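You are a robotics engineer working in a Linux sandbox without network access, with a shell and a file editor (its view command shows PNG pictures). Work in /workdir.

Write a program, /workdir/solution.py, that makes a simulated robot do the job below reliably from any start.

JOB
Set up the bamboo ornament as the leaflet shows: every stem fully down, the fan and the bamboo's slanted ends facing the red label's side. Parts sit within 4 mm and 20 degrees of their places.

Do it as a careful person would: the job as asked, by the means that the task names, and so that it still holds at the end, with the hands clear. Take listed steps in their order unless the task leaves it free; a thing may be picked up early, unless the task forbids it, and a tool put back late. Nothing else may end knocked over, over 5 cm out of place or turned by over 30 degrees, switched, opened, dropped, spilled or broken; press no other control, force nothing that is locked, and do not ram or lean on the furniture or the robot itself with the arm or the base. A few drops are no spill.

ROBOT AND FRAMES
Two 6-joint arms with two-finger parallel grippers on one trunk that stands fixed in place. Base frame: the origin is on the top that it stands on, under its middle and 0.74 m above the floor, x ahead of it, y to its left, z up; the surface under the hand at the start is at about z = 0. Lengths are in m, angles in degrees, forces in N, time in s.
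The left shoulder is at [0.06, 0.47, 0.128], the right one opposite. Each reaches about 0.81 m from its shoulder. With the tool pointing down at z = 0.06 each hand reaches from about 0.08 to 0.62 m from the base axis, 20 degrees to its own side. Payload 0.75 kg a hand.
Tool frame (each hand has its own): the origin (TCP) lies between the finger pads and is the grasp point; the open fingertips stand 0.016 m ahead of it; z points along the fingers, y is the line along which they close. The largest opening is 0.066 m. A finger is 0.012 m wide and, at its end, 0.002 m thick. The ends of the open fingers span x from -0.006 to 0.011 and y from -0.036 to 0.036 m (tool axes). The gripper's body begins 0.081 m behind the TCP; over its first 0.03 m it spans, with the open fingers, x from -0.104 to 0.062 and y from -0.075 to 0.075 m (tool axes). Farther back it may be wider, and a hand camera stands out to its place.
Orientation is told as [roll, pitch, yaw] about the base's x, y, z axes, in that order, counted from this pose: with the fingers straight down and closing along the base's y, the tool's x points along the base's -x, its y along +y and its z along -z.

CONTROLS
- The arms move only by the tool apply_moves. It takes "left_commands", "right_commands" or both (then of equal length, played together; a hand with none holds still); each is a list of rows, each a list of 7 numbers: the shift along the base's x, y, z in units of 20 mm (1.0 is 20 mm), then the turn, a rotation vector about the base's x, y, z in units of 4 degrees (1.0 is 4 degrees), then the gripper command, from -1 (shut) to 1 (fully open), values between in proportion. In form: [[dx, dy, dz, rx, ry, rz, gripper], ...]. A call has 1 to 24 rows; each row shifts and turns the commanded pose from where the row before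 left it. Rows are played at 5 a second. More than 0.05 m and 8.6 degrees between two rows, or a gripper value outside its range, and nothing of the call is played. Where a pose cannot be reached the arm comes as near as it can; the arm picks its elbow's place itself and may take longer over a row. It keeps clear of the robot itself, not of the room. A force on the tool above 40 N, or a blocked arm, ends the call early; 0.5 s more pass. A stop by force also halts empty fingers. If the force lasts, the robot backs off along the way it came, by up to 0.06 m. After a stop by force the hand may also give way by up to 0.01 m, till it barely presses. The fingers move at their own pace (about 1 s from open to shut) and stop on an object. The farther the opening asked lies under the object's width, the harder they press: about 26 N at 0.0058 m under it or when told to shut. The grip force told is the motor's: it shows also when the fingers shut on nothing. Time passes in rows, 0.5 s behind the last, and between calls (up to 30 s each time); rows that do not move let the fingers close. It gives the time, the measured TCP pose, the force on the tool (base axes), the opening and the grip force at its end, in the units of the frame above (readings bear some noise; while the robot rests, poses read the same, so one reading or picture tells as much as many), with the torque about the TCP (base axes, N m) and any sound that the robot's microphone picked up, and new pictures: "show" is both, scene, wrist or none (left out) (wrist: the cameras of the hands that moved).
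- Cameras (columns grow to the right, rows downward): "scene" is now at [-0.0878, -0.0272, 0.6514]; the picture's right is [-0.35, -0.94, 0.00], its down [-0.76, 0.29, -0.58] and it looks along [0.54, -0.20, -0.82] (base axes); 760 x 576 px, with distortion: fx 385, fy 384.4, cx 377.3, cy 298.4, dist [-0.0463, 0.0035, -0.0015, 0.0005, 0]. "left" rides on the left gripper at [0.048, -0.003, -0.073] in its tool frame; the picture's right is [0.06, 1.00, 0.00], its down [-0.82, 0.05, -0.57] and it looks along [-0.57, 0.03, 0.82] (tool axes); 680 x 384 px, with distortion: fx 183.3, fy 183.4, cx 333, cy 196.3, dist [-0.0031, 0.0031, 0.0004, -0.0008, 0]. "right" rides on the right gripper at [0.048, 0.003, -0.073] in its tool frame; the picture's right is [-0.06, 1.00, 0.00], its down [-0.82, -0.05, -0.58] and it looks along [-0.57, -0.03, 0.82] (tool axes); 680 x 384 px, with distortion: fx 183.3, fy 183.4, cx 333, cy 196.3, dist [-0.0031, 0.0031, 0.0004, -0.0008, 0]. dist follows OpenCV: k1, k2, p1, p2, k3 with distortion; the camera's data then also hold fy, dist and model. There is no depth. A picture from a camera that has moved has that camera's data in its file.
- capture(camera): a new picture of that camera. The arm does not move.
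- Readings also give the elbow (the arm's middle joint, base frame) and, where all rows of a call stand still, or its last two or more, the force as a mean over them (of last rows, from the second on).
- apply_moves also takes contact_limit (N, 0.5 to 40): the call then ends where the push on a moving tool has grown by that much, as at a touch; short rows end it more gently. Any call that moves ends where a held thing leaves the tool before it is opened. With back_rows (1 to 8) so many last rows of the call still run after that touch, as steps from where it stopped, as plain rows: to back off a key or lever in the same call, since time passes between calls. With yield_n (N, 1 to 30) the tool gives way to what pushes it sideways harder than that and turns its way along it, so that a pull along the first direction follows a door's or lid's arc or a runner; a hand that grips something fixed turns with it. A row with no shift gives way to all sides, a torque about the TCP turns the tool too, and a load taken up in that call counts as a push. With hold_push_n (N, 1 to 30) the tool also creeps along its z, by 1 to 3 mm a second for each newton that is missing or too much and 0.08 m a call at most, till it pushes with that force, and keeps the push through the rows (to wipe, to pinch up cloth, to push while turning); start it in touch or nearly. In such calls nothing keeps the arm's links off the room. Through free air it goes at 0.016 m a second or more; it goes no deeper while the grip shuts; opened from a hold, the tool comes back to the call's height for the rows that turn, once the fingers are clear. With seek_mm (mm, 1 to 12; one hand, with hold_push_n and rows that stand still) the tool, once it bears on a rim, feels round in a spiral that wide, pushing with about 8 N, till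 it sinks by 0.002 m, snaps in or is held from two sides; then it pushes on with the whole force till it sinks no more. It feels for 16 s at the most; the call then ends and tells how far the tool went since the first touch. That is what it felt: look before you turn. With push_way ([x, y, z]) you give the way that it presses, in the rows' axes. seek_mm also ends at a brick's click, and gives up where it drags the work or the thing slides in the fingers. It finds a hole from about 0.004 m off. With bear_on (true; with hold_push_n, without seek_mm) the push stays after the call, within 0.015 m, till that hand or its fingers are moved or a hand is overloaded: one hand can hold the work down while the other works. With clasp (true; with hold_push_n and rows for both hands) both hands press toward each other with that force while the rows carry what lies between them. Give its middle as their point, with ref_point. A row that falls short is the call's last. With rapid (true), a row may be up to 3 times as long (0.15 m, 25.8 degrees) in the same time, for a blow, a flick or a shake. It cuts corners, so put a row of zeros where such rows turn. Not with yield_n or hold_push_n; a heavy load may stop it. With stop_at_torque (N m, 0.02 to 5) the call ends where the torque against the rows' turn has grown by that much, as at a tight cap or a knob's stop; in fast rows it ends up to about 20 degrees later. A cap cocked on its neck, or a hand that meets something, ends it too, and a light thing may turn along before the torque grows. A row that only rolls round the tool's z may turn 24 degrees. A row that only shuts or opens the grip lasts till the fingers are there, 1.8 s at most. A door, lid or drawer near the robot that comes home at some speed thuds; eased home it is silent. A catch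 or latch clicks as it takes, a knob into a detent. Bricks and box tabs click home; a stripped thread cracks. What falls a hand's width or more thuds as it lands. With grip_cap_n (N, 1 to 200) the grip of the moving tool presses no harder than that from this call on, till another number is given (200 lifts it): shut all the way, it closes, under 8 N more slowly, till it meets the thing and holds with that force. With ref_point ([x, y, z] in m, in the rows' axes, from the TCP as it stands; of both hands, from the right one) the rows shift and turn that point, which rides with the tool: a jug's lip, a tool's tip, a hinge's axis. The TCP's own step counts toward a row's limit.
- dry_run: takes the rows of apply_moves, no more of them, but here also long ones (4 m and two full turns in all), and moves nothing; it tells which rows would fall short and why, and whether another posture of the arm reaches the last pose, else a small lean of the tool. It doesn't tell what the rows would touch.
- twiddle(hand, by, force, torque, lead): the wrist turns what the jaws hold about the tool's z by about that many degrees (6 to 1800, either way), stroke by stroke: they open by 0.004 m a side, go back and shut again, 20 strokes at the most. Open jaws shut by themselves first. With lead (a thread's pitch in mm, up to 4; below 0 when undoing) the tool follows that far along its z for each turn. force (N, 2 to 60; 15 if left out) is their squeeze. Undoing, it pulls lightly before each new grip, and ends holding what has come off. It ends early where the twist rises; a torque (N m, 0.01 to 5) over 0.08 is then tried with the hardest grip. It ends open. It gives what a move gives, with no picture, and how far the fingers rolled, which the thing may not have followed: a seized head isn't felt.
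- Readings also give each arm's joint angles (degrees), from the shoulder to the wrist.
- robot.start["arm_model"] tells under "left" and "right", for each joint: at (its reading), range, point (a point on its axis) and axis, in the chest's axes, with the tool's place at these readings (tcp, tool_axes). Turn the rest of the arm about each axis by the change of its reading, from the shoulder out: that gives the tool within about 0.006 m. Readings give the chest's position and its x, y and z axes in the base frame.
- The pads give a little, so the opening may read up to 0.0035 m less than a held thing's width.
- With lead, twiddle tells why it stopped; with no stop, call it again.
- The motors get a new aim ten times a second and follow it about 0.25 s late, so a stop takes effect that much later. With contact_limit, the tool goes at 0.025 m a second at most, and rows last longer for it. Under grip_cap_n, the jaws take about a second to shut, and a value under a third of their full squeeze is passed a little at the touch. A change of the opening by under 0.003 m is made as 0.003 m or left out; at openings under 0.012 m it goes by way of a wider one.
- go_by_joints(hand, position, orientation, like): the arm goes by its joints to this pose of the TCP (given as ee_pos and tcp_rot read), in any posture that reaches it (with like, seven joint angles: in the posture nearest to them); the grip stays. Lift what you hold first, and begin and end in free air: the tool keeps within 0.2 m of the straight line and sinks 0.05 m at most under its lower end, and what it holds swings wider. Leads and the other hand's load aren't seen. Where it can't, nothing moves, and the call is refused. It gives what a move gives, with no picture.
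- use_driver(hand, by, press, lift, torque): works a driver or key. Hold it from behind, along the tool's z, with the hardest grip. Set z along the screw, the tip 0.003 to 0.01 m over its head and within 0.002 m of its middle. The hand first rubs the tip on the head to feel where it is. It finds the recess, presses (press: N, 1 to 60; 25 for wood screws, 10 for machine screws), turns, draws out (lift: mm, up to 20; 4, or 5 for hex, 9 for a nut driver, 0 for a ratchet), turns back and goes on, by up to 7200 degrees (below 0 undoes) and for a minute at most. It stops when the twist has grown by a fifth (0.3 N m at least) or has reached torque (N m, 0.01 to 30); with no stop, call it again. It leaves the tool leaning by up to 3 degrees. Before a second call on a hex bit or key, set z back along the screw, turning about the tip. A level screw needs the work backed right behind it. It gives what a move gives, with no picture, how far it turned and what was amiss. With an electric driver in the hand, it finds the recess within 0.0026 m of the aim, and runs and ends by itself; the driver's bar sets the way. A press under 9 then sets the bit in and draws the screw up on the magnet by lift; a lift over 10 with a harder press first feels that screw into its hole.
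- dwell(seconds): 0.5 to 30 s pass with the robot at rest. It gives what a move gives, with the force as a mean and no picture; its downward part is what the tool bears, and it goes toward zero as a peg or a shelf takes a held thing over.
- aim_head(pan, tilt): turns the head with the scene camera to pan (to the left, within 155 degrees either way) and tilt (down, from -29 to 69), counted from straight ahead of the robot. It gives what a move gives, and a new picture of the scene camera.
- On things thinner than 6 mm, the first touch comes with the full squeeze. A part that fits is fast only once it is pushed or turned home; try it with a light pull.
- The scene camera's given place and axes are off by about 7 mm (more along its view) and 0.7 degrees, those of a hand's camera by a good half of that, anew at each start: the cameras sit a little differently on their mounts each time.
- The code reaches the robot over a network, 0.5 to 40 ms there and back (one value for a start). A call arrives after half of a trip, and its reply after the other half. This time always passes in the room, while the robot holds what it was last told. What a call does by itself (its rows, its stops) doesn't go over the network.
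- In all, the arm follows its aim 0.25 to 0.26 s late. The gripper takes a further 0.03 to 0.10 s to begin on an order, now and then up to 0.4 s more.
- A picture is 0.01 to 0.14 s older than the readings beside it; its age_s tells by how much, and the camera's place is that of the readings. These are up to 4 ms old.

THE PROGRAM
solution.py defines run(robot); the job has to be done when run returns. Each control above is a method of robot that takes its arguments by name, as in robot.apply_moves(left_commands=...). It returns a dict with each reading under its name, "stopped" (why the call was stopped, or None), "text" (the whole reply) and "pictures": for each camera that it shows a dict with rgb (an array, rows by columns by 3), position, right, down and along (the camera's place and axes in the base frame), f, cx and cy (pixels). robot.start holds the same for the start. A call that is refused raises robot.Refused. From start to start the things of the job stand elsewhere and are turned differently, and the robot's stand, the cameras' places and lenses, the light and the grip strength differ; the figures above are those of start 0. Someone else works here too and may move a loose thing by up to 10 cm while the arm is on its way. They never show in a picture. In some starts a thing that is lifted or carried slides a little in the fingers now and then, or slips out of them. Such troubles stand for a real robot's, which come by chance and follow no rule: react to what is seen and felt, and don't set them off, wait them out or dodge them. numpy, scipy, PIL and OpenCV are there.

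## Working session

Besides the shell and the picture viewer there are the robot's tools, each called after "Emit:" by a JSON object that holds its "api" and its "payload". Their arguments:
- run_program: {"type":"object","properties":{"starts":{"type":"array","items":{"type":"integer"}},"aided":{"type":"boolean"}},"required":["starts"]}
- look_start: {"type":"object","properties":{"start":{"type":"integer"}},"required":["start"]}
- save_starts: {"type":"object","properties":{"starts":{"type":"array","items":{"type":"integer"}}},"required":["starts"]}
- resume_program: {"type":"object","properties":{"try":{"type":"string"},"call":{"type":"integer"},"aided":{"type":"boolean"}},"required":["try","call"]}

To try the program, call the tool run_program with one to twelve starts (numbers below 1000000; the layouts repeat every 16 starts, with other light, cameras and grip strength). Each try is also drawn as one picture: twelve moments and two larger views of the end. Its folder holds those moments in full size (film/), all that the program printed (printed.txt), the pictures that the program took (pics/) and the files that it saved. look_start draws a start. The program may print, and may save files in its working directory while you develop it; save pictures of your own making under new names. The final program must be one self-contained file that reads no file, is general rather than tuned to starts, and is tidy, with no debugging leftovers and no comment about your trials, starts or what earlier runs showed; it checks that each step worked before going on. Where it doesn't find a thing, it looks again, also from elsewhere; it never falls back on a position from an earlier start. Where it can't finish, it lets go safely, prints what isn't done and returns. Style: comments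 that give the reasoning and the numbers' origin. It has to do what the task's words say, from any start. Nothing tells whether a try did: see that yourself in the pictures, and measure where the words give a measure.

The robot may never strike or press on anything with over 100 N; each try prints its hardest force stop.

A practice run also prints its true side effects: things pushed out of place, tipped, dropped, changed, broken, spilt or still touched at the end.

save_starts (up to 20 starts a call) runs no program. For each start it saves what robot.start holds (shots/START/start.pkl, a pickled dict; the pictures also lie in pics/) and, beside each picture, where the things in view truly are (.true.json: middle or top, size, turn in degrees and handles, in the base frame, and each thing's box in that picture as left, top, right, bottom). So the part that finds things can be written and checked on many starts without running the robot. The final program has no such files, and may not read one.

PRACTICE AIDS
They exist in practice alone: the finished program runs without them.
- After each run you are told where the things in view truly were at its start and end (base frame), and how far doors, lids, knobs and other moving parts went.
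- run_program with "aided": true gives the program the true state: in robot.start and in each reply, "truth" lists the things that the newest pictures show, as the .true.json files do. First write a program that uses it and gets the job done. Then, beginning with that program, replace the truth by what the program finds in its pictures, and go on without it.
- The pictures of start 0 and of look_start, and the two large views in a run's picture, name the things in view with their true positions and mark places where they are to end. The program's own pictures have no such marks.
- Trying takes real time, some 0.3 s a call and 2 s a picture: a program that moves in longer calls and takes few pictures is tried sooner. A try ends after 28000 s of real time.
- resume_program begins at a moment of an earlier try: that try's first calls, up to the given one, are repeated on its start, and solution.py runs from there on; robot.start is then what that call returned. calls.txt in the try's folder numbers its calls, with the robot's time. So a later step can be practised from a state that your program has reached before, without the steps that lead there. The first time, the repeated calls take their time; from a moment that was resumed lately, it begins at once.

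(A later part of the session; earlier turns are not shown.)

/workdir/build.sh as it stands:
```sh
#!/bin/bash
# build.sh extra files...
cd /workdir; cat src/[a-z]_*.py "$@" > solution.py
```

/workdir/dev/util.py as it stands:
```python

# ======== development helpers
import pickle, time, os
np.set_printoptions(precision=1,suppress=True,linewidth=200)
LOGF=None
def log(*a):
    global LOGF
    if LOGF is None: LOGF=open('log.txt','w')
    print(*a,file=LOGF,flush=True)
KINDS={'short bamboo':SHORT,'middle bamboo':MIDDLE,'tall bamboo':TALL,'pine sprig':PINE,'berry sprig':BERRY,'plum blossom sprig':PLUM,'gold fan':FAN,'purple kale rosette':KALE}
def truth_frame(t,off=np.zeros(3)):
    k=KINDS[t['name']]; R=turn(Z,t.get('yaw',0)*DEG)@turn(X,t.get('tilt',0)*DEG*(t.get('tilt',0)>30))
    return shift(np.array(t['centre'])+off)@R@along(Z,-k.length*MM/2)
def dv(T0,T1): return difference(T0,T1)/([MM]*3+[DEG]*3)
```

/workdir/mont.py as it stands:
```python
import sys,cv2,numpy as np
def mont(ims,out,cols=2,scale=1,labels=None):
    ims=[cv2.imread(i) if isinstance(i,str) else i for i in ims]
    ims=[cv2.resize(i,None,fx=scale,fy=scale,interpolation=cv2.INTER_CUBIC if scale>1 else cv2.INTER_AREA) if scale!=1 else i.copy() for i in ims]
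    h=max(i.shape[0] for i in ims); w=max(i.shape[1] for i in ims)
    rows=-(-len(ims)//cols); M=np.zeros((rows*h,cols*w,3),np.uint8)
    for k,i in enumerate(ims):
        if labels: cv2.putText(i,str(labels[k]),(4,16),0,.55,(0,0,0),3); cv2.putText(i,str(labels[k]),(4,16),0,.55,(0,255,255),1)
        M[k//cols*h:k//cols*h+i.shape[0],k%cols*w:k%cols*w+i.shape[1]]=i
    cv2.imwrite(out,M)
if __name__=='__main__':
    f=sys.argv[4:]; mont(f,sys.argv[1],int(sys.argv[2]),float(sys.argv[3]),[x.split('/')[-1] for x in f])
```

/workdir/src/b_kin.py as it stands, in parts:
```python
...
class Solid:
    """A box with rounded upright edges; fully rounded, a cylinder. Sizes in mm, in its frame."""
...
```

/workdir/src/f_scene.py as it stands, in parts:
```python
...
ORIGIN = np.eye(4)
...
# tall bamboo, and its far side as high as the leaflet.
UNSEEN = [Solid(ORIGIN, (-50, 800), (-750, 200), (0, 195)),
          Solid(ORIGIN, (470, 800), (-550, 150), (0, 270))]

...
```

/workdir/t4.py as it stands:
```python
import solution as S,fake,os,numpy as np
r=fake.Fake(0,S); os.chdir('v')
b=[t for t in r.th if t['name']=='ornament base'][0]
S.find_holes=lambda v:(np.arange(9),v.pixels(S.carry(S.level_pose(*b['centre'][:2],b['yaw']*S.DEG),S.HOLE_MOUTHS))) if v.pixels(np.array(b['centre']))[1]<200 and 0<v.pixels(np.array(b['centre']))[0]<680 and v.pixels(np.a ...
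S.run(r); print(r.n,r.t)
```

```bash
cd /workdir; python3 - <<'E'
s=open('src/f_scene.py').read()
s=s.replace("""UNSEEN = [Solid(ORIGIN, (-50, 800), (-750, 200), (0, 195)),
""","""UNSEEN = [Solid(ORIGIN, (-50, 800), (-750, 200), (0, 135)),
          Solid(ORIGIN, (120, 800), (-300, 200), (0, 195)),
""")
open('src/f_scene.py','w').write(s)
E
./build.sh dev/util.py dev/e4.py; time python3 t4.py; cut -c1-200 v/log.txt | grep -v '^   ' | grep -v foot| head -90
```

```text
179 371.4999999999912
right 0 100 [34.8 -5.4 94.1 17.1 97.5 61. ] 9 [ 0. -0.  0.  0.  0.  0.]
right 1 131 [  38.     6.7   78.     8.    97.2 -103. ] 9 [-0. -0.  0.  0.  0. -0.]
right 2 115 [ 48.1  13.2  66.5  -4.9 107.9 147.4] 9 [ 0. -0.  0. -0.  0.  0.]
right 3 123 [ 35.4  -7.5  99.1  20.4  78.2 152.3] 9 [ 0.  0.  0.  0. -0. -0.]
right 4 133 [ 59.2  -3.   89.5 -20.7  75.3 -29.1] 9 [ 0. -0.  0.  0.  0.  0.]
right 5 129 [ 68.3  -4.2  92.9 -15.6  75.8  46.1] 9 [ 0. -0. -0.  0.  0.  0.]
right 6 121 [ 82.2 -14.9 105.4 -32.2  92.8  95.4] 9 [-0.  0. -0. -0.  0. -0.]
right 7 110 [  70.   -29.7  124.7  -13.7   38.1 -104. ] 9 [ 0.  0.  0. -0. -0.  0.]
right 8 126 [ 18.6 -43.2 128.6  -0.9  64.    1.8] 9 [ 0.  0. -0. -0.  0.  0.]
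right 9 119 [ 39.3 -45.4 129.1  25.6  70.2 118.8] 9 [ 0. -0.  0. -0.  0. -0.]
left 0 81 [-74.5  32.4  39.5   5.4 107.4 -92.7] 9 [ 0. -0.  0. -0. -0. -0.]
left 1 75 [-68.8  28.7  50.   -1.2  75.6   2.6] 9 [ 0. -0.  0.  0. -0. -0.]
left 2 107 [-73.8  16.3  70.2  14.3  36.3  78.2] 9 [-0.  0. -0.  0.  0. -0.]
left 3 69 [-80.7   5.7  90.   25.3  47.2 144.8] 9 [-0. -0.  0.  0. -0. -0.]
left 4 78 [ -50.7   23.    66.4  -39.8   69.9 -143.2] 9 [ 0. -0.  0. -0.  0. -0.]
left 5 69 [ -53.    17.    70.4  -20.2   57.9 -110.4] 9 [ 0.  0.  0.  0. -0.  0.]
left 6 75 [-55.8  21.3  62.8 -26.   92.9  81.5] 9 [-0. -0.  0. -0. -0. -0.]
cal [0.0, 0.0, 0.0, 0.0, 0.0, 0.0, 0.0, 0.0, 0.0, 0.0, 0.0, 0.0, 0.0, 0.0, 0.0, 0.0, 0.0] [ 300. -157.] -109.00000000000001
right [0. 0. 0. 0. 0. 0.] [0. 0. 0. 0. 0. 0.] [0. 0. 0.]
left [0. 0. 0. 0. 0. 0.] [0. 0. 0. 0. 0. 0.] [0. 0. 0.]
truth ['ornament base', 'short bamboo', 'middle bamboo', 'tall bamboo', 'pine4', 'pine5', 'plum blossom sprig', 'berry sprig', 'purple kale rosette', 'gold fan', 'wiring chart', 'sprig stand', 'blue p
===== short bamboo 1.96516692
 plan right short bamboo 1666 8 cost 3.4 1.71 0.35 h 95.0 tilt 50.0 deep -8.0 140 140
 plan left short bamboo 229 28 cost 6.9 1.71 0.86 h 95.0 tilt 50.0 deep -8.0 140 30
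 pre [ 0.  0.  0.  0. -0.  0.] (array([0., 0., 0.]), -118.0, 0, [0.006, 0.131])
 grip 0.0 0.0 [-0.5  0.6  0.6] [ 0.  0. -0.  0. -0.  0.] (array([0., 0., 0.]), -118.0, 0, [0.006, 0.131])
 lift None 0.0 [-0.5  0.6  0.6] (array([ -0.,   0., -42.]), -118.0, 0, [0.006, 0.131])
 hover [ 0.  0.  0.  0. -0.  0.] (array([ 22.4, 245.4, -76.5]), -118.0, 0, [0.006, 0.131])
 over (array([ 22.4, 245.4, -62.5]), -118.0, 0, [0.006, 0.131])
 seek 132.0 None [-0. -0.  3.] [-0.5  0.6  0.6] (array([ 22.4, 245.4, -62.5]), -118.0, 0, [0.006, 0.131])
 after 134.2 (array([ 22.4, 245.4, -19.5]), -118.0, 0, [0.006, 0.131]) None [([0.3, -0.157, 0.034], -109.0)]
===== middle bamboo 3.151197063
 plan right middle bamboo 659 816 cost 1.46 0.35 0.78 h 95.0 tilt 20.0 deep 0.0 20 20
 plan left middle bamboo 224 286 cost 1.84 0.26 0.74 h 125.0 tilt 50.0 deep 0.0 10 10
 pre [0. 0. 0. 0. 0. 0.] (array([0., 0., 0.]), 2.0, 0, [0.006, 0.161])
 grip 0.0 0.0 [-0.5  0.6  0.6] [ 0. -0.  0.  0.  0. -0.] (array([0., 0., 0.]), 2.0, 0, [0.006, 0.161])
 lift None 0.0 [-0.5  0.6  0.6] (array([  0.,  -0., -42.]), 2.0, 0, [0.006, 0.161])
 hover [-0.  0.  0. -0. -0. -0.] (array([ 31.4, 161.3, -76.5]), 2.0, 0, [0.006, 0.161])
 over (array([ 31.4, 161.3, -62.5]), 2.0, 0, [0.006, 0.161])
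 seek 164.7 None [0. 0. 3.] [-0.5  0.6  0.6] (array([ 31.4, 161.3, -62.5]), 2.0, 0, [0.006, 0.161])
 after 166.9 (array([ 31.4, 161.3, -19.5]), 2.0, 0, [0.006, 0.161]) None [([0.3, -0.157, 0.034], -109.0)]
===== tall bamboo 4.710957602
 plan right tall bamboo 999 501 cost 1.4 0.47 0.26 h 155.0 tilt 40.0 deep 0.0 80 80
 plan left tall bamboo 87 442 cost 1.97 0.11 0.87 h 155.0 tilt 60.0 deep 0.0 60 60
 pre [ 0. -0.  0. -0. -0.  0.] (array([0., 0., 0.]), -33.0, 0, [0.006, 0.191])
 grip 0.0 0.0 [-0.5  0.6  0.6] [ 0. -0. -0. -0.  0.  0.] (array([0., 0., 0.]), -33.0, 0, [0.006, 0.191])
 lift None 0.0 [-0.5  0.6  0.6] (array([  0.,  -0., -42.]), -33.0, 0, [0.006, 0.191])
 hover [-0. -0.  0. -0.  0. -0.] (array([-36.2, 291.7, -76.5]), -33.0, 0, [0.006, 0.191])
 over (array([-36.2, 291.7, -62.5]), -33.0, 0, [0.006, 0.191])
 seek 196.9 None [-0.  0.  3.] [-0.5  0.6  0.6] (array([-36.2, 291.7, -62.5]), -33.0, 0, [0.006, 0.191])
 after 199.1 (array([-36.2, 291.7, -19.5]), -33.0, 0, [0.006, 0.191]) None [([0.3, -0.157, 0.034], -109.0)]
===== pine sprig 6.023023395
 plan right pine sprig 108 25 cost 5.97 0.8 3.83 h 73.0 tilt 50.0 deep -8.0 270 270
 plan left pine sprig 272 0 cost inf inf inf h 73.0 tilt 0.0 deep -8.0 0 0
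 pre [ 0.  0.  0.  0. -0. -0.] (array([0., 0., 0.]), 10.0, 90, [0.0, 0.03])
 grip 0.0 0.0 [-0.5  0.6  0.6] [ 0.  0. -0.  0. -0. -0.] (array([0., 0., 0.]), 10.0, 90, [0.0, 0.03])
 lift None 0.0 [-0.5  0.6  0.6] (array([  0.,   0., -42.]), 10.0, 90, [0.0, 0.03])
 hover [-0.  0.  0.  0.  0. -0.] (array([  30.4, -219.2, -132. ]), 10.0, 90, [0.0, 0.03])
 over (array([  30.4, -219.2, -118. ]), 10.0, 90, [0.0, 0.03])
 seek 232.6 None [-0. -0.  3.] [-0.5  0.6  0.6] (array([  30.4, -219.2, -118. ]), 10.0, 90, [0.0, 0.03])
 after 234.8 (array([  30.4, -219.2,  -75. ]), 10.0, 90, [0.0, 0.03]) None [([0.3, -0.157, 0.034], -109.0)]
===== pine sprig 7.589939852
 plan right pine sprig 987 61 cost 2.27 0.84 0.1 h 73.0 tilt 50.0 deep -8.0 270 210
 plan left pine sprig 0 0 cost inf inf inf h 73.0 tilt 0.0 deep -8.0 0 0
 pre [-0. -0.  0. -0. -0. -0.] (array([0., 0., 0.]), -168.0, 90, [0.0, 0.03])
 grip 0.0 0.0 [-0.5  0.6  0.6] [-0. -0.  0. -0.  0.  0.] (array([0., 0., 0.]), -168.0, 90, [0.0, 0.03])
 lift None 0.0 [-0.5  0.6  0.6] (array([ -0.,   0., -42.]), -168.0, 90, [0.0, 0.03])
 hover [ 0. -0. -0.  0. -0. -0.] (array([  63.6, -122.7, -132. ]), 10.0, 90, [0.0, 0.03])
 over (array([  63.6, -122.7, -118. ]), 10.0, 90, [0.0, 0.03])
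 seek 268.9 None [ 0. -0.  3.] [-0.5  0.6  0.6] (array([  63.6, -122.7, -118. ]), 10.0, 90, [0.0, 0.03])
 after 271.1 (array([  63.6, -122.7,  -75. ]), 10.0, 90, [0.0, 0.03]) None [([0.3, -0.157, 0.034], -109.0)]
===== berry sprig 11.519598355
 plan right berry sprig 445 1229 cost 0.87 0.09 0.61 h 103.0 tilt 10.0 deep 0.0 20 130
 plan left berry sprig 0 0 cost inf inf inf h 73.0 tilt 0.0 deep -8.0 0 0
 pre [-0.  0.  0.  0. -0. -0.] (array([0., 0., 0.]), -92.0, 0, [0.006, 0.123])
 grip 0.0 0.0 [-0.5  0.6  0.6] [-0. -0. -0. -0.  0.  0.] (array([0., 0., 0.]), -92.0, 0, [0.006, 0.123])
 lift None 0.0 [-0.5  0.6  0.6] (array([  0.,   0., -42.]), -92.0, 0, [0.006, 0.123])
 hover [ 0.  0.  0. -0. -0.  0.] (array([ -32.9, -114.9,  -76.5]), -92.0, 0, [0.006, 0.123])
 over (array([ -32.9, -114.9,  -62.5]), -92.0, 0, [0.006, 0.123])
 seek 305.5 None [-0.  0.  3.] [-0.5  0.6  0.6] (array([ -32.9, -114.9,  -62.5]), -92.0, 0, [0.006, 0.123])
 after 307.7 (array([ -32.9, -114.9,  -19.5]), -92.0, 0, [0.006, 0.123]) None [([0.3, -0.157, 0.034], -109.0)]
===== plum blossom sprig 12.671435794
 plan right plum blossom sprig 231 1326 cost 0.83 0.1 0.56 h 111.0 tilt 10.0 deep 0.0 0 40
 plan left plum blossom sprig 364 0 cost inf inf inf h 73.0 tilt 0.0 deep -8.0 0 0
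 pre [ 0.  0.  0.  0. -0.  0.] (array([0., 0., 0.]), -92.0, 0, [0.006, 0.131])
 grip 0.0 0.0 [-0.5  0.6  0.6] [-0.  0. -0. -0.  0. -0.] (array([0., 0., 0.]), -92.0, 0, [0.006, 0.131])
 lift None 0.0 [-0.5  0.6  0.6] (array([  0.,   0., -42.]), -92.0, 0, [0.006, 0.131])
 hover [-0. -0.  0. -0. -0. -0.] (array([ -70.7, -290.9,  -76.5]), -92.0, 0, [0.006, 0.131])
 over (array([ -70.7, -290.9,  -62.5]), -92.0, 0, [0.006, 0.131])
 seek 337.7 None [-0. -0.  3.] [-0.5  0.6  0.6] (array([ -70.7, -290.9,  -62.5]), -92.0, 0, [0.006, 0.131])
real	0m18.526s
user	0m18.543s
sys	0m0.538s
```

Emit:
{"api": "run_program", "payload": {"starts": [0,15], "aided": true}}

```text
start 0: the program ran to its end; ended at 535 s after 189 calls; force stops 0; side effects: none; picture: runs/007_start0/film.png
truly, at the start (base frame, m): ornament base middle [0.3, -0.157, 0.034], turned -109.0 degrees; short bamboo middle [0.315, 0.073, 0.069], turned -118.0 degrees; middle bamboo middle [0.335, 0.021, 0.084], turned 2.0 degrees; tall bamboo middle [0.295, 0.124, 0.099], turned -33.0 degrees; pine sprig middle [0.382, -0.34, 0.015], turned 10.0 degrees; pine sprig middle [0.135, -0.268, 0.015], turned -168.0 degrees; plum blossom sprig middle [0.233, -0.391, 0.069], turned -92.0 degrees; berry sprig middle [0.235, -0.319, 0.065], turned -92.0 degrees; purple kale rosette middle [0.19, 0.094, 0.038], turned -163.0 degrees; gold fan middle [0.26, 0.008, 0.051], turned -28.0 degrees; wiring chart middle [0.601, 0.54, 0.163], turned -90.0 degrees; sprig stand middle [0.272, -0.356, 0.014], turned -92.0 degrees; blue plug middle [0.328, 0.392, 0.007], turned -90.0 degrees; yellow plug middle [0.33, 0.336, 0.007], turned -90.0 degrees; yellow plug middle [0.33, 0.216, 0.007], turned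 -90.0 degrees; yellow lead middle [0.22, 0.276, 0.003]
truly, at the end (base frame, m): ornament base middle [0.305, -0.16, 0.034], turned -112.0 degrees; short bamboo middle [0.342, -0.202, 0.081], turned -97.0 degrees; middle bamboo middle [0.163, -0.251, 0.014], turned -10.0 degrees; pine sprig middle [0.093, -0.158, 0.015], turned 60.0 degrees; plum blossom sprig middle [0.101, 0.068, 0.013], turned -131.0 degrees; berry sprig middle [0.395, -0.022, 0.013], turned -157.0 degrees; purple kale rosette middle [0.266, -0.11, 0.103], turned 110.0 degrees; gold fan middle [0.259, 0.006, 0.051], turned -29.0 degrees; bamboo stand middle [0.283, 0.058, 0.014], turned -69.0 degrees; sprig stand middle [0.271, -0.356, 0.014], turned -92.0 degrees; ornament leaflet middle [0.553, -0.119, 0.133], turned -80.0 degrees; yellow plug middle [0.33, 0.216, 0.007], turned -90.0 degrees; blue plug middle [0.328, 0.392, 0.007], turned -90.0 degrees; yellow plug middle [0.33, 0.336, 0.007], turned -90.0 degrees; yellow lead middle [0.22, 0.276, 0.003]; wiring chart middle [0.601, 0.54, 0.163], turned -90.0 degrees

start 15: the program ran to its end; ended at 575 s after 203 calls; force stops 0; side effects: none; picture: runs/007_start15/film.png
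truly, at the start (base frame, m): ornament base middle [0.302, -0.169, 0.034], turned -88.0 degrees; short bamboo middle [0.187, 0.038, 0.069], turned -142.0 degrees; middle bamboo middle [0.185, -0.017, 0.084], turned -22.0 degrees; tall bamboo middle [0.189, 0.093, 0.099], turned -57.0 degrees; pine sprig middle [0.171, -0.158, 0.015], turned -7.0 degrees; pine sprig middle [0.156, -0.335, 0.015], turned -162.0 degrees; plum blossom sprig middle [0.266, -0.433, 0.069], turned -87.0 degrees; berry sprig middle [0.263, -0.361, 0.065], turned -87.0 degrees; purple kale rosette middle [0.086, -0.142, 0.038], turned 156.0 degrees; gold fan middle [0.111, 0.001, 0.051], turned -52.0 degrees; blue plug middle [0.328, 0.392, 0.007], turned -90.0 degrees; wiring chart middle [0.601, 0.54, 0.163], turned -90.0 degrees; yellow plug middle [0.33, 0.336, 0.007], turned -90.0 degrees; yellow plug middle [0.33, 0.216, 0.007], turned -90.0 degrees; yellow lead middle [0.219, 0.276, 0.003]; sprig stand middle [0.302, -0.395, 0.014], turned -87.0 degrees
truly, at the end (base frame, m): ornament base middle [0.302, -0.17, 0.034], turned -88.0 degrees; short bamboo middle [0.314, -0.167, 0.079], turned 12.0 degrees; middle bamboo middle [0.39, -0.128, 0.014], turned 2.0 degrees; pine sprig middle [0.347, -0.114, 0.099], turned 24.0 degrees; pine sprig middle [0.348, -0.219, 0.099], turned -131.0 degrees; plum blossom sprig middle [0.239, -0.211, 0.077], turned -88.0 degrees; berry sprig middle [0.293, -0.228, 0.094], turned 24.0 degrees; purple kale rosette middle [0.245, -0.157, 0.079], turned 150.0 degrees; gold fan middle [0.111, 0.001, 0.051], turned -52.0 degrees; bamboo stand middle [0.152, 0.039, 0.014], turned -92.0 degrees; sprig stand middle [0.304, -0.396, 0.014], turned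 -86.0 degrees; ornament leaflet middle [0.537, -0.235, 0.133], turned -87.0 degrees; blue plug middle [0.328, 0.392, 0.007], turned -90.0 degrees; yellow plug middle [0.33, 0.336, 0.007], turned -90.0 degrees; yellow plug middle [0.33, 0.216, 0.007], turned -90.0 degrees; yellow lead middle [0.219, 0.276, 0.003]
```

```bash
cd /workdir; cut -c1-260 runs/007_start15/log.txt
```

```text
right 0 102 [34.6 -5.4 94.2 17.1 97.4 60.8] 8 [ 0.5 -0.3 -0.1 -0.8 -0.   0.1]
right 1 131 [  38.1    6.8   77.6    8.    97.5 -102.9] 9 [-0.2  0.6  0.  -0.3  1.1  1. ]
right 2 115 [ 53.2  24.4  53.2 -10.1 114.2 139.4] 9 [-0.6  2.  -2.9  1.3  2.6 -1.5]
right 3 126 [ 32.6  -6.2  96.7  20.8  80.2 150. ] 9 [ 1.3  0.5 -0.8 -1.2 -0.1  1.3]
right 4 132 [ 42.2 -18.3 110.5  -0.6  62.6   1.5] 8 [-0.9  1.4 -2.5  0.6  3.9  0.2]
right 5 133 [ 81.8   6.3  84.9 -33.8  90.7 -77.6] 9 [-0.7  0.1 -0.3  1.7  0.7 -1.3]
right 6 119 [ 74.  -21.9 106.8 -26.   83.8  66.9] 9 [ 1.   2.6 -2.8 -0.3  2.5 -0.2]
right 7 120 [  63.8  -32.1  118.3   -9.8   57.8 -139.7] 8 [-0.3  0.6 -1.2  0.5  2.5  0.2]
right 8 146 [-11.1 -34.8 139.7  54.9  70.   30.4] 9 [-0.2  1.4 -1.4 -0.6  2.1  0.2]
right 9 134 [ -0.4 -53.9 141.1  40.1  66.5 106.3] 9 [ 0.3  0.2 -0.7 -1.5 -0.2  1.2]
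left 0 66 [-67.2  20.5  59.6  10.   74.7 -22. ] 9 [ 0.1 -0.1  1.6  0.2 -0.3  0.1]
left 1 86 [ -75.2   21.8   62.6  -11.3   69.3 -159.3] 9 [-0.4  3.1 -6.4  2.   6.5 -1.6]
left 2 58 [-70.8  26.1  51.6  11.3  99.6 -75. ] 9 [-0.2  1.9 -3.9 -1.9  3.6  0.2]
left 3 81 [-83.8  11.7  59.4  24.6  82.3 126.4] 9 [ 0.9  3.8 -5.2 -0.4  3.9  1.1]
left 4 72 [-53.3  27.3  50.4 -27.9  88.7  63. ] 9 [-1.  -0.3 -1.3  2.2  2.2 -1.6]
left 5 78 [-75.   31.7  40.5   4.8  58.1  92.5] 8 [ 1.   0.2  0.2 -1.9  0.2  1.1]
left 6 54 [-91.9  -8.1 108.   41.6  66.4  82.9] 9 [ 0.3 -0.4 -0.9 -0.8 -0.1  2.3]
cal [0.32, 0.24, 0.24, 0.37, 0.36, 0.29, 0.29, 0.31, 0.38, 0.3, 0.37, 0.29, 0.39, 0.32, 0.5, 0.32, 0.37] [ 311.2 -170.6] -87.87638530041588
right [ 0.5 -0.1 -0.2 -1.7 -0.2 -1.3] [-0.1 -0.4 -0.1  1.3  3.8  6.6] [-0.2  0.2  0.1]
left [ 0.5 -0.1 -0.1 -2.2 -0.9  0.9] [ 0.1  0.4  0.3 -4.6 -2.3 -3.6] [-0.2 -0.   0.1]
truth ['ornament base', 'short bamboo', 'middle bamboo', 'tall bamboo', 'pine4', 'pine5', 'plum blossom sprig', 'berry sprig', 'purple kale rosette', 'gold fan', 'sprig stand', 'ornament leaflet', 'blue plug', 'yellow plug', 'bamboo stand', 'yellow lead', 'wir
===== short bamboo 7.369473189
 plan right short bamboo 1689 17 cost 8.38 3.82 0.06 h 95.0 tilt 60.0 deep -8.0 310 200
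 plan left short bamboo 173 32 cost 8.19 2.38 1.47 h 95.0 tilt 50.0 deep -8.0 320 20
 pre [ 0.7 -4.9 -0.2 -2.5 -1.7 -0.7] (array([0., 0., 0.]), -142.0, 0, [0.006, 0.131])
   [-0.8  3.3  7.8 -0.5 -0.7  0.1]
   [ 1.5 -1.2 -1.9  0.1  0.  -0. ]
   [-0.1  0.8 -1.   0.3  0.2  0.3]
 grip 0.026 24.4 [-4.3  7.8  0.8] [-0.2  0.8 -0.6  0.1  0.1  0.2] (array([0., 0., 0.]), -142.0, 0, [0.006, 0.131])
 lift None 0.026 [-1.   1.4 -5.3] (array([ 0.7,  0.3, -0.2]), -142.0, 2, [0.034, 0.16])
 hover [-3.2 -0.  -2.7 -4.2  1.   0.2] (array([ 8.5, -4.7, -0.9]), -28.0, 4, [0.083, 0.211])
  foot 12 [-0.8 -1.9 -0.3] [  7.7 -19.9   1.9]
  foot 8 [-2.8 -2.4  7.6] [  6.3 -19.1   2.2]
  foot 5 [-2.1  0.3  4.6] [  5.9 -19.7   1. ]
  foot 3 [-1.9  2.   3.7] [-3.4  6.3 -4.8]
 over (array([ 7.9, -4.7, -0.6]), -28.0, 1, [0.069, 0.195])
 seek 162.2 None [-0.1 -0.1 -3.7] [  5.5 -11.    9.3] (array([ 7.8, -5. ,  2.3]), -25.0, 5, [0.063, 0.191])
     ['the left tool went since the first touch: [-0.0024, 0.0053, -0.0033]'] ['stopped', 'text', 'time', 'the left tool went since the first touch', 'chest position', 'chest axes', 'head pan, tilt', 'truth', 'pictures']
 after 164.9 (array([ 5.4, 48.1, -8.5]), 7.0, 88, [0.06, 0.1]) None [([0.302, -0.169, 0.034], -88.0)]
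===== middle bamboo 9.000345356
 plan right middle bamboo 803 1313 cost 0.26 0.11 0.15 h 125.0 tilt 0.0 deep 0.0 180 180
 plan left middle bamboo 358 180 cost 5.23 0.82 0.58 h 125.0 tilt 50.0 deep 0.0 220 10
 pre [-0.   4.1  5.5  1.  -1.2  0.9] (array([0., 1., 0.]), -22.0, 0, [0.006, 0.161])
   [-2.8 -3.  -4.4 -0.7  0.   0.2]
   [ 0.3 -0.8 -1.6 -0.  -0.1 -0.1]
   [ 1.5 -0.2 -0.2  0.1 -0.1 -0. ]
 grip 0.0257 24.5 [-1.  -2.9  0.6] [ 1.2 -0.2 -0.3  0.  -0.2 -0. ] (array([1., 2., 0.]), -22.0, 1, [0.006, 0.161])
 lift None 0.0257 [-1.5 -3.6 -5. ] (array([1.4, 2.3, 0.3]), -21.0, 1, [0.041, 0.197])
 hover [-1.5 -4.6 -7.4  1.   1.6 -0.3] (array([ 6.8, 11.4,  0. ]), -86.0, 6, [0.089, 0.247])
  foot 12 [ 0.2  0.7 10.9] [5.6 8.8 2.7]
  foot 8 [-0.4  0.5  8.6] [5.7 9.6 3.2]
  foot 5 [-0.7  0.7  5.9] [4.5 8.1 2.8]
  foot 3 [ 0.9 -0.4  4.8] [3.8 5.9 2.5]
 over (array([ 5.9, 17.9,  1.7]), -84.0, 17, [0.071, 0.228])
 seek 223.1 stopped in row 4 (right hand): it sank and bears again, or is held from two sides; the commanded pose is now the measured one [  7.4  -7.5 -13.1] [-3.5 -3.3 -1.5] (array([ 4.4, 27.8,  9.6]), -83.0, 27, [0.064, 0.215])
     ['the right tool went since the first touch: [0.0066, -0.0067, -0.008]', 'stopped in row 4 (right hand): it sank and bears again, or is held from two sides; the commanded pose is now the measured one'] ['stopped', 'text', 'time', 'the right tool went sinc
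 after 225.8 (array([102.6,  26.1, -89.5]), 6.0, 90, [-0.004, 0.031]) thud [([0.302, -0.169, 0.034], -88.0)]
===== tall bamboo 10.373294441
 plan right tall bamboo 827 556 cost 1.17 0.32 0.35 h 155.0 tilt 30.0 deep 0.0 90 90
 plan left tall bamboo 64 347 cost 2.33 0.07 1.25 h 155.0 tilt 60.0 deep 0.0 40 40
 pre [-3.4  0.  -9.3  1.2  1.4  1.1] (array([0., 1., 0.]), -57.0, 0, [0.006, 0.191])
   [ 6.3 -1.7 -0.6  0.2  0.5 -0.6]
   [ 0.9  0.6 -0.5 -0.6 -0.1 -0.3]
   [ 0.9  0.6 -0.5 -0.6 -0.1 -0.3]
 grip 0.0264 24.0 [ -1.3 -11.1  -0.9] [ 0.9  1.8  3.3  0.2 -0.2 -0.1] (array([ 2., -2.,  0.]), -57.0, 2, [0.006, 0.192])
 lift None 0.0264 [ -2.4 -14.9  -4.3] (array([ 1.3, -0.3,  0.2]), -58.0, 2, [0.046, 0.232])
 hover [-3.4 -4.4 -0.7 -0.1  0.1 -0. ] (array([ 2.5,  2.3, -1.2]), -88.0, 2, [0.082, 0.268])
  foot 12 [ 1.2 -0.  11.1] [5.7 8.2 1.3]
  foot 8 [ 0.3 -2.   8.7] [4.1 5.3 1.6]
  foot 5 [1.  1.2 7.8] [3.3 4.1 2.7]
  foot 3 [ 0.3 -0.2  3.1] [3.4 3.1 1.6]
 over (array([ 2.6,  2.1, -1.5]), -88.0, 2, [0.067, 0.254])
 seek 276.8 None [ 4.9 -1.7 -3.8] [3.3 7.6 7. ] (array([0.2, 1.9, 2.3]), -88.0, 4, [0.064, 0.251])
     ['the right tool went since the first touch: [0.0012, -0.0058, -0.004]'] ['stopped', 'text', 'time', 'the right tool went since the first touch', 'chest position', 'chest axes', 'head pan, tilt', 'truth', 'pictures']
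 after 279.2 (array([  87. ,  -68.2, -104.5]), -178.0, 90, [-0.004, 0.031]) None [([0.302, -0.169, 0.034], -88.0)]
===== pine sprig 12.1534603
 plan right pine sprig 189 16 cost 6.09 1.3 3.12 h 93.5 tilt 70.0 deep -8.0 270 40
 plan left pine sprig 411 0 cost inf inf inf h 73.0 tilt 0.0 deep -8.0 0 0
 pre [ -1.1  -3.3 -12.7   2.2   1.5   0.9] (array([0., 0., 0.]), -7.0, 90, [0.0, 0.03])
   [ 3.6 -0.3 -1.8 -0.2 -0.1 -0.1]
   [ 1.3  0.6  0.2 -0.3 -0.6 -0.1]
   [ 1.3  0.6  0.2 -0.3 -0.6 -0.1]
 grip 0.0285 24.2 [-1.7 -2.7  3.2] [ 0.3  1.   0.5 -0.1 -0.2 -0. ] (array([ 6., -1.,  0.]), -7.0, 90, [-0.005, 0.035])
 lift None 0.0285 [ 0.2  0.6 -6.1] (array([ 5.9, -1.5, -0.3]), -7.0, 89, [0.025, 0.068])
 hover [-1.5 -7.5 -1.9 -0.3 -1.8 -0.9] (array([6.4, 1. , 0.3]), 20.0, 2, [0.084, 0.213])
  foot 12 [-0.1 -1.3  6. ] [ 3.3 12.9 -1.2]
  foot 8 [ 0.6 -1.1  5.9] [ 1.5  6.9 -2.7]
  foot 5 [1.2 0.7 7. ] [ 4.9 12.8 -1.1]
  foot 3 [ 0.8 -0.1  4.3] [ 4.3 14.  -0.4]
 over (array([7.3, 0.1, 0.7]), 19.0, 0, [0.071, 0.199])
 seek 334.6 None [  3.    3.2 -33.3] [-6.6  2.3  9. ] (array([ 5.6, -0.7,  2.3]), 25.0, 3, [0.034, 0.164])
     ['the right tool went since the first touch: [0.0017, 0.0052, -0.002]'] ['stopped', 'text', 'time', 'the right tool went since the first touch', 'chest position', 'chest axes', 'head pan, tilt', 'truth', 'pictures']
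 after 337.2 (array([9.9, 3.7, 9. ]), 25.0, 6, [0.034, 0.165]) None [([0.302, -0.169, 0.034], -88.0)]
===== pine sprig 16.988648306
 plan right pine sprig 889 31 cost 2.79 1.0 0.12 h 83.25 tilt 70.0 deep -8.0 270 200
 plan left pine sprig 0 0 cost inf inf inf h 73.0 tilt 0.0 deep -8.0 0 0
 pre [ 3.4 -3.8 -4.9  1.1 -0.3  0.9] (array([0., 0., 0.]), -162.0, 90, [0.0, 0.03])
   [ 1.5 -0.8 -3.6 -0.7 -0.2  0.3]
   [-1.2  0.5 -1.1 -0.2  0.1 -0.4]
   [-0.9  0.8  0.4 -0.  -0.  -0.5]
 grip 0.0285 23.8 [ 0.4 -1.7  3.6] [-0.8  2.2  1.5  0.4  0.   0.3] (array([6., 2., 0.]), -163.0, 90, [-0.005, 0.035])
 lift None 0.0285 [-1.6 -0.4 -6.2] (array([ 6.8,  2. , -0.6]), -164.0, 91, [0.032, 0.075])
 hover [ 1.6 -4.1  2.3 -0.2 -1.7  1. ] (array([7.2, 0.4, 0.2]), -133.0, 3, [0.08, 0.209])
  foot 12 [-2.3  3.3 12.8] [-7.6  0.   1.3]
  foot 8 [0.  0.1 8.5] [-6.9 -0.5 -0.5]
  foot 5 [2.  0.  7.6] [-4.3  1.   1.7]
  foot 3 [ 1.8 -0.3  4.7] [2.2 1.2 3.3]
 over (array([ 7.7, -0.2, -0.4]), -132.0, 1, [0.07, 0.198])
 seek 394.6 None [ -2.2   4.6 -31.7] [ 7.9 -2.3  4.6] (array([ 8.5, -0.8,  0.7]), -138.0, 4, [0.034, 0.164])
     ['the right tool went since the first touch: [-0.0047, 0.0031, -0.0009]'] ['stopped', 'text', 'time', 'the right tool went since the first touch', 'chest position', 'chest axes', 'head pan, tilt', 'truth', 'pictures']
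 after 398.2 (array([ 6.1, -0.4,  9. ]), -139.0, 0, [0.035, 0.163]) None [([0.302, -0.17, 0.034], -88.0)]
===== berry sprig 20.353885015
 plan right berry sprig 419 1163 cost 0.87 0.09 0.61 h 103.0 tilt 10.0 deep 0.0 10 130
 plan left berry sprig 0 0 cost inf inf inf h 73.0 tilt 0.0 deep -8.0 0 0
 pre [-5.   3.  -8.3  0.6 -2.1 -1.8] (array([0., 0., 0.]), -87.0, 0, [0.006, 0.123])
   [ 0.4 -0.3 -0.3 -0.4  0.2  0.2]
   [ 0.5 -1.2 -2.6  0.   0.5 -0. ]
   [ 0.8 -0.9 -0.4  0.2  0.3 -0.1]
 grip 0.0254 23.8 [-1.1  1.5  3.2] [ 1.5 -1.2  0.3  0.  -0.  -0.1] (array([4., 2., 0.]), -89.0, 3, [0.005, 0.124])
 lift None 0.0251 [-0.7  1.4 -5.5] (array([ 6. ,  2.3, -0.7]), -89.0, 3, [0.04, 0.159])
 hover [-2.3  4.7 -0.8  0.1 -2.4  0.6] (array([ 6.4, -1.7, -0.3]), 30.0, 2, [0.083, 0.201])
  foot 12 [ 2.   3.8 13.5] [4.  2.1 3. ]
  foot 8 [-0.1 -0.5  5.3] [7.  5.1 2.3]
  foot 5 [-0.1 -0.4  5.1] [6.5 5.2 2.1]
  foot 3 [-0.3 -0.3  3. ] [6.8 4.9 2. ]
 over (array([ 6.5, -1.2, -0.5]), 30.0, 2, [0.068, 0.186])
 seek 450.2 stopped in row 4 (right hand): it sank and bears again, or is held from two sides; the commanded pose is now the measured one [  1.    2.3 -31.2] [0.4 0.  2.2] (array([ 5.1, -1.8,  0.8]), 27.0, 5, [0.034, 0.153])
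     ['the right tool went since the first touch: [-0.0033, 0.0058, -0.0305]', 'stopped in row 4 (right hand): it sank and bears again, or is held from two sides; the commanded pose is now the measured one'] ['stopped', 'text', 'time', 'the right tool went sin
 after 453.1 (array([ 7. , -1.5,  9.5]), 27.0, 0, [0.035, 0.152]) None [([0.302, -0.17, 0.034], -88.0)]
===== plum blossom sprig 22.42078279
 plan right plum blossom sprig 358 1687 cost 0.76 0.09 0.5 h 111.0 tilt 10.0 deep 0.0 210 40
 plan left plum blossom sprig 361 0 cost inf inf inf h 73.0 tilt 0.0 deep -8.0 0 0
 pre [ -0.5  -6.1 -11.6  -1.3  -1.5  -0.4] (array([-1., -2.,  0.]), -86.0, 0, [0.006, 0.131])
   [-0.1  1.7  0.1 -0.3 -0.3 -0.1]
   [ 1.1  1.3  0.8 -0.1  0.1 -0.2]
   [-0.8 -0.9 -0.4  0.1 -0.1 -0.2]
 grip 0.0242 24.1 [-4.4  1.1 -0.1] [-1.  -0.9 -0.7  0.1 -0.1 -0.2] (array([5., 1., 0.]), -88.0, 5, [0.005, 0.133])
 lift None 0.0242 [-1.2  1.9 -4.9] (array([ 4. ,  0.8, -0.1]), -88.0, 5, [0.045, 0.172])
 hover [-0.5 -0.4 -3.8  0.9 -2.3  0.5] (array([ 9.5,  0.9, -0.3]), 100.0, 3, [0.086, 0.212])
  foot 12 [ 2.4 -1.7  5.4] [6.6 9.8 2.1]
  foot 8 [ 1.8 -0.2  8.8] [6.5 9.7 2.3]
  foot 5 [ 0.9 -0.8  6.5] [5.5 9.5 1.3]
  foot 3 [0.9 1.5 4.8] [5.2 6.5 4.1]
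 over (array([10.1,  0.9, -0. ]), 101.0, 4, [0.069, 0.197])
 seek 509.6 None [-5.3 10.1 -3.2] [-6.  -7.9  8.2] (array([ 8.8, -3. ,  2.7]), 101.0, 2, [0.064, 0.191])
     ['the right tool went since the first touch: [-0.0052, 0.008, -0.0045]'] ['stopped', 'text', 'time', 'the right tool went since the first touch', 'chest position', 'chest axes', 'head pan, tilt', 'truth', 'pictures']
 after 512.4 (array([-46. , -92.4, -10.5]), -92.0, 90, [0.06, 0.095]) None [([0.302, -0.17, 0.034], -88.0)]
===== gold fan 25.866386447
 plan right gold fan 0 0 cost inf inf inf h 68.0 tilt 0.0 deep -8.0 0 0
 plan left gold fan 0 0 cost inf inf inf h 68.0 tilt 0.0 deep -8.0 0 0
===== kale rosette 26.232695364
 plan right kale rosette 109 341 cost 0.66 0.08 0.25 h 63.0 tilt 20.0 deep 0.0 20 100
 plan left kale rosette 2 7 cost 6.35 0.74 4.45 h 63.0 tilt 40.0 deep -8.0 80 70
 pre [ 0.7 -2.9 -1.4  2.3 -0.1 -0.6] (array([0., 0., 0.]), 156.0, 0, [0.0, 0.076])
   [-1.   1.3 -2.8  0.1  0.3  0.1]
   [ 0.1 -0.5 -3.2 -0.9  0.2 -0.4]
   [-0.9 -0.8  1.3 -0.1  0.3  0. ]
 grip 0.0372 23.9 [-0.5  0.3 -0.1] [-1.1 -1.3  0.9 -0.2  0.3  0.1] (array([0., 2., 0.]), 157.0, 1, [0.0, 0.077])
 lift None 0.0372 [-0.5 -0.6 -5.5] (array([ 0.8, -0.3,  0.3]), 157.0, 2, [0.038, 0.116])
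 hover [ 2.2 -3.5 -7.7  2.6 -0.5 -0.3] (array([12.5,  2.6, -0.7]), -7.0, 2, [0.089, 0.167])
  foot 12 [-0.8  1.1  8.3] [3.5 9.6 0.8]
  foot 8 [0.9 0.1 7.6] [3.  8.3 0.6]
  foot 5 [ 0.9 -0.1  6.1] [2.6 7.4 1.3]
  foot 3 [ 1.5 -0.6  5.7] [3.5 5.3 1.6]
 over (array([12.7,  2.8, -0.7]), -7.0, 2, [0.07, 0.148])
 seek 572.6 None [ 9.9  6.6 -1.1] [-0.2  9.7  7.9] (array([8.5, 1.7, 0.1]), -5.0, 8, [0.063, 0.144])
     ['the right tool went since the first touch: [0.0071, 0.0044, -0.0007]'] ['stopped', 'text', 'time', 'the right tool went since the first touch', 'chest position', 'chest axes', 'head pan, tilt', 'truth', 'pictures']
 after 575.3 (array([ -3., -14.,  15.]), 151.0, 76, [0.045, 0.113]) None [([0.302, -0.17, 0.034], -88.0)]
```

View /workdir/runs/007_start15/film.png

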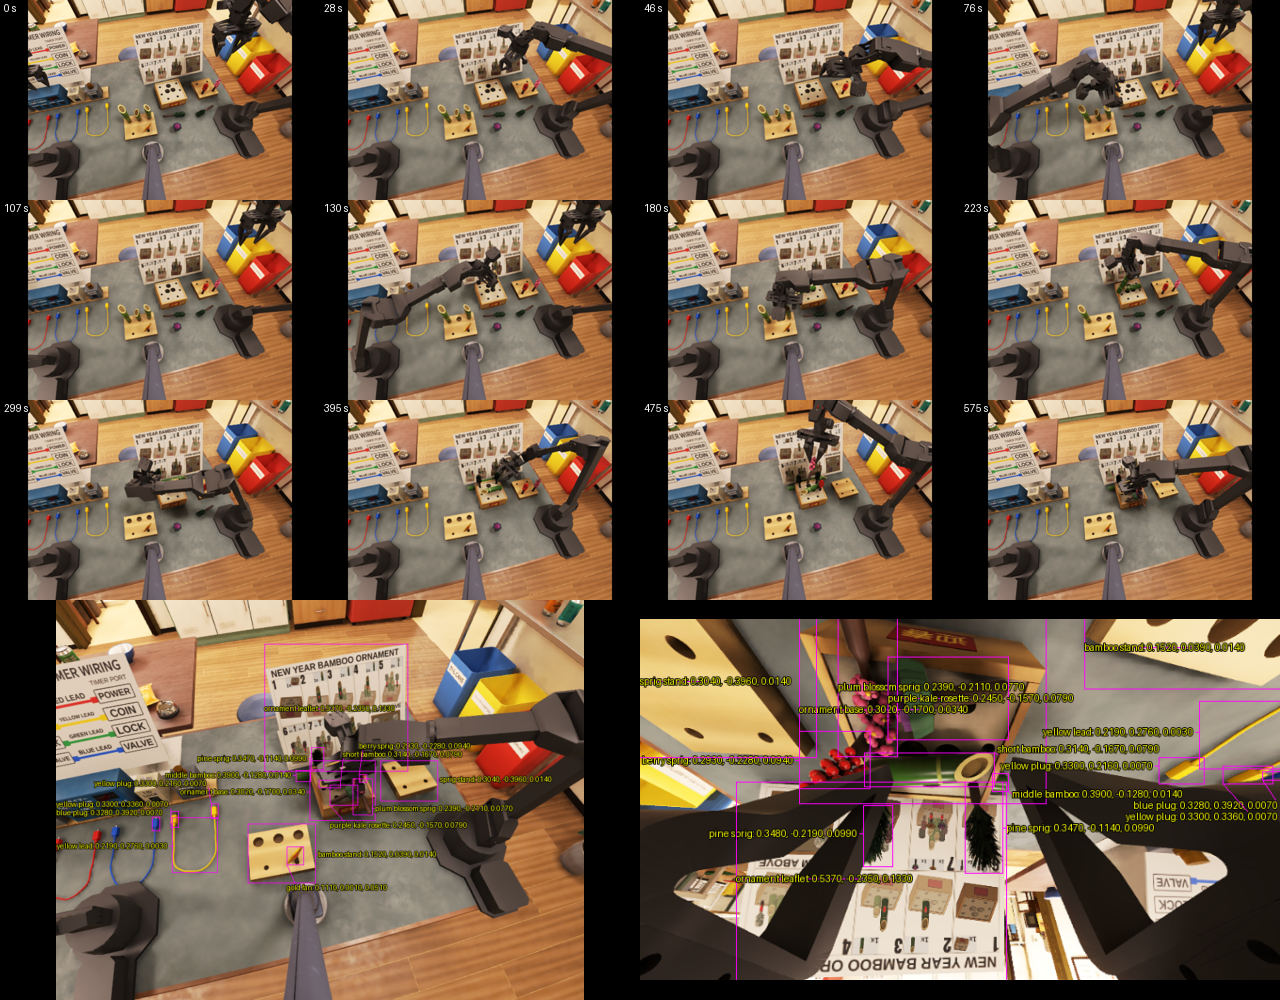

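```bash
cd /workdir; cat > dv.py <<'E'
import pickle,sys,cv2
from mont import mont
def load(r): return pickle.load(open(f'runs/{r}/views.pkl','rb'))
if __name__=='__main__':
    D=load(sys.argv[1]); keys=sys.argv[4:]
    V=[(i,v) for i,v in enumerate(D['views']) if any(v['tag'].startswith(k) or k==str(i) for k in keys)]
    mont([v['rgb'][...,::-1] for i,v in V],'v/m.png',int(sys.argv[2]),float(sys.argv[3]),[f"{i} {v['side']} {v['tag']}" for i,v in V])
E
python3 dv.py 007_start15 4 0.72 pre over watch
```

```text
(no output)
```

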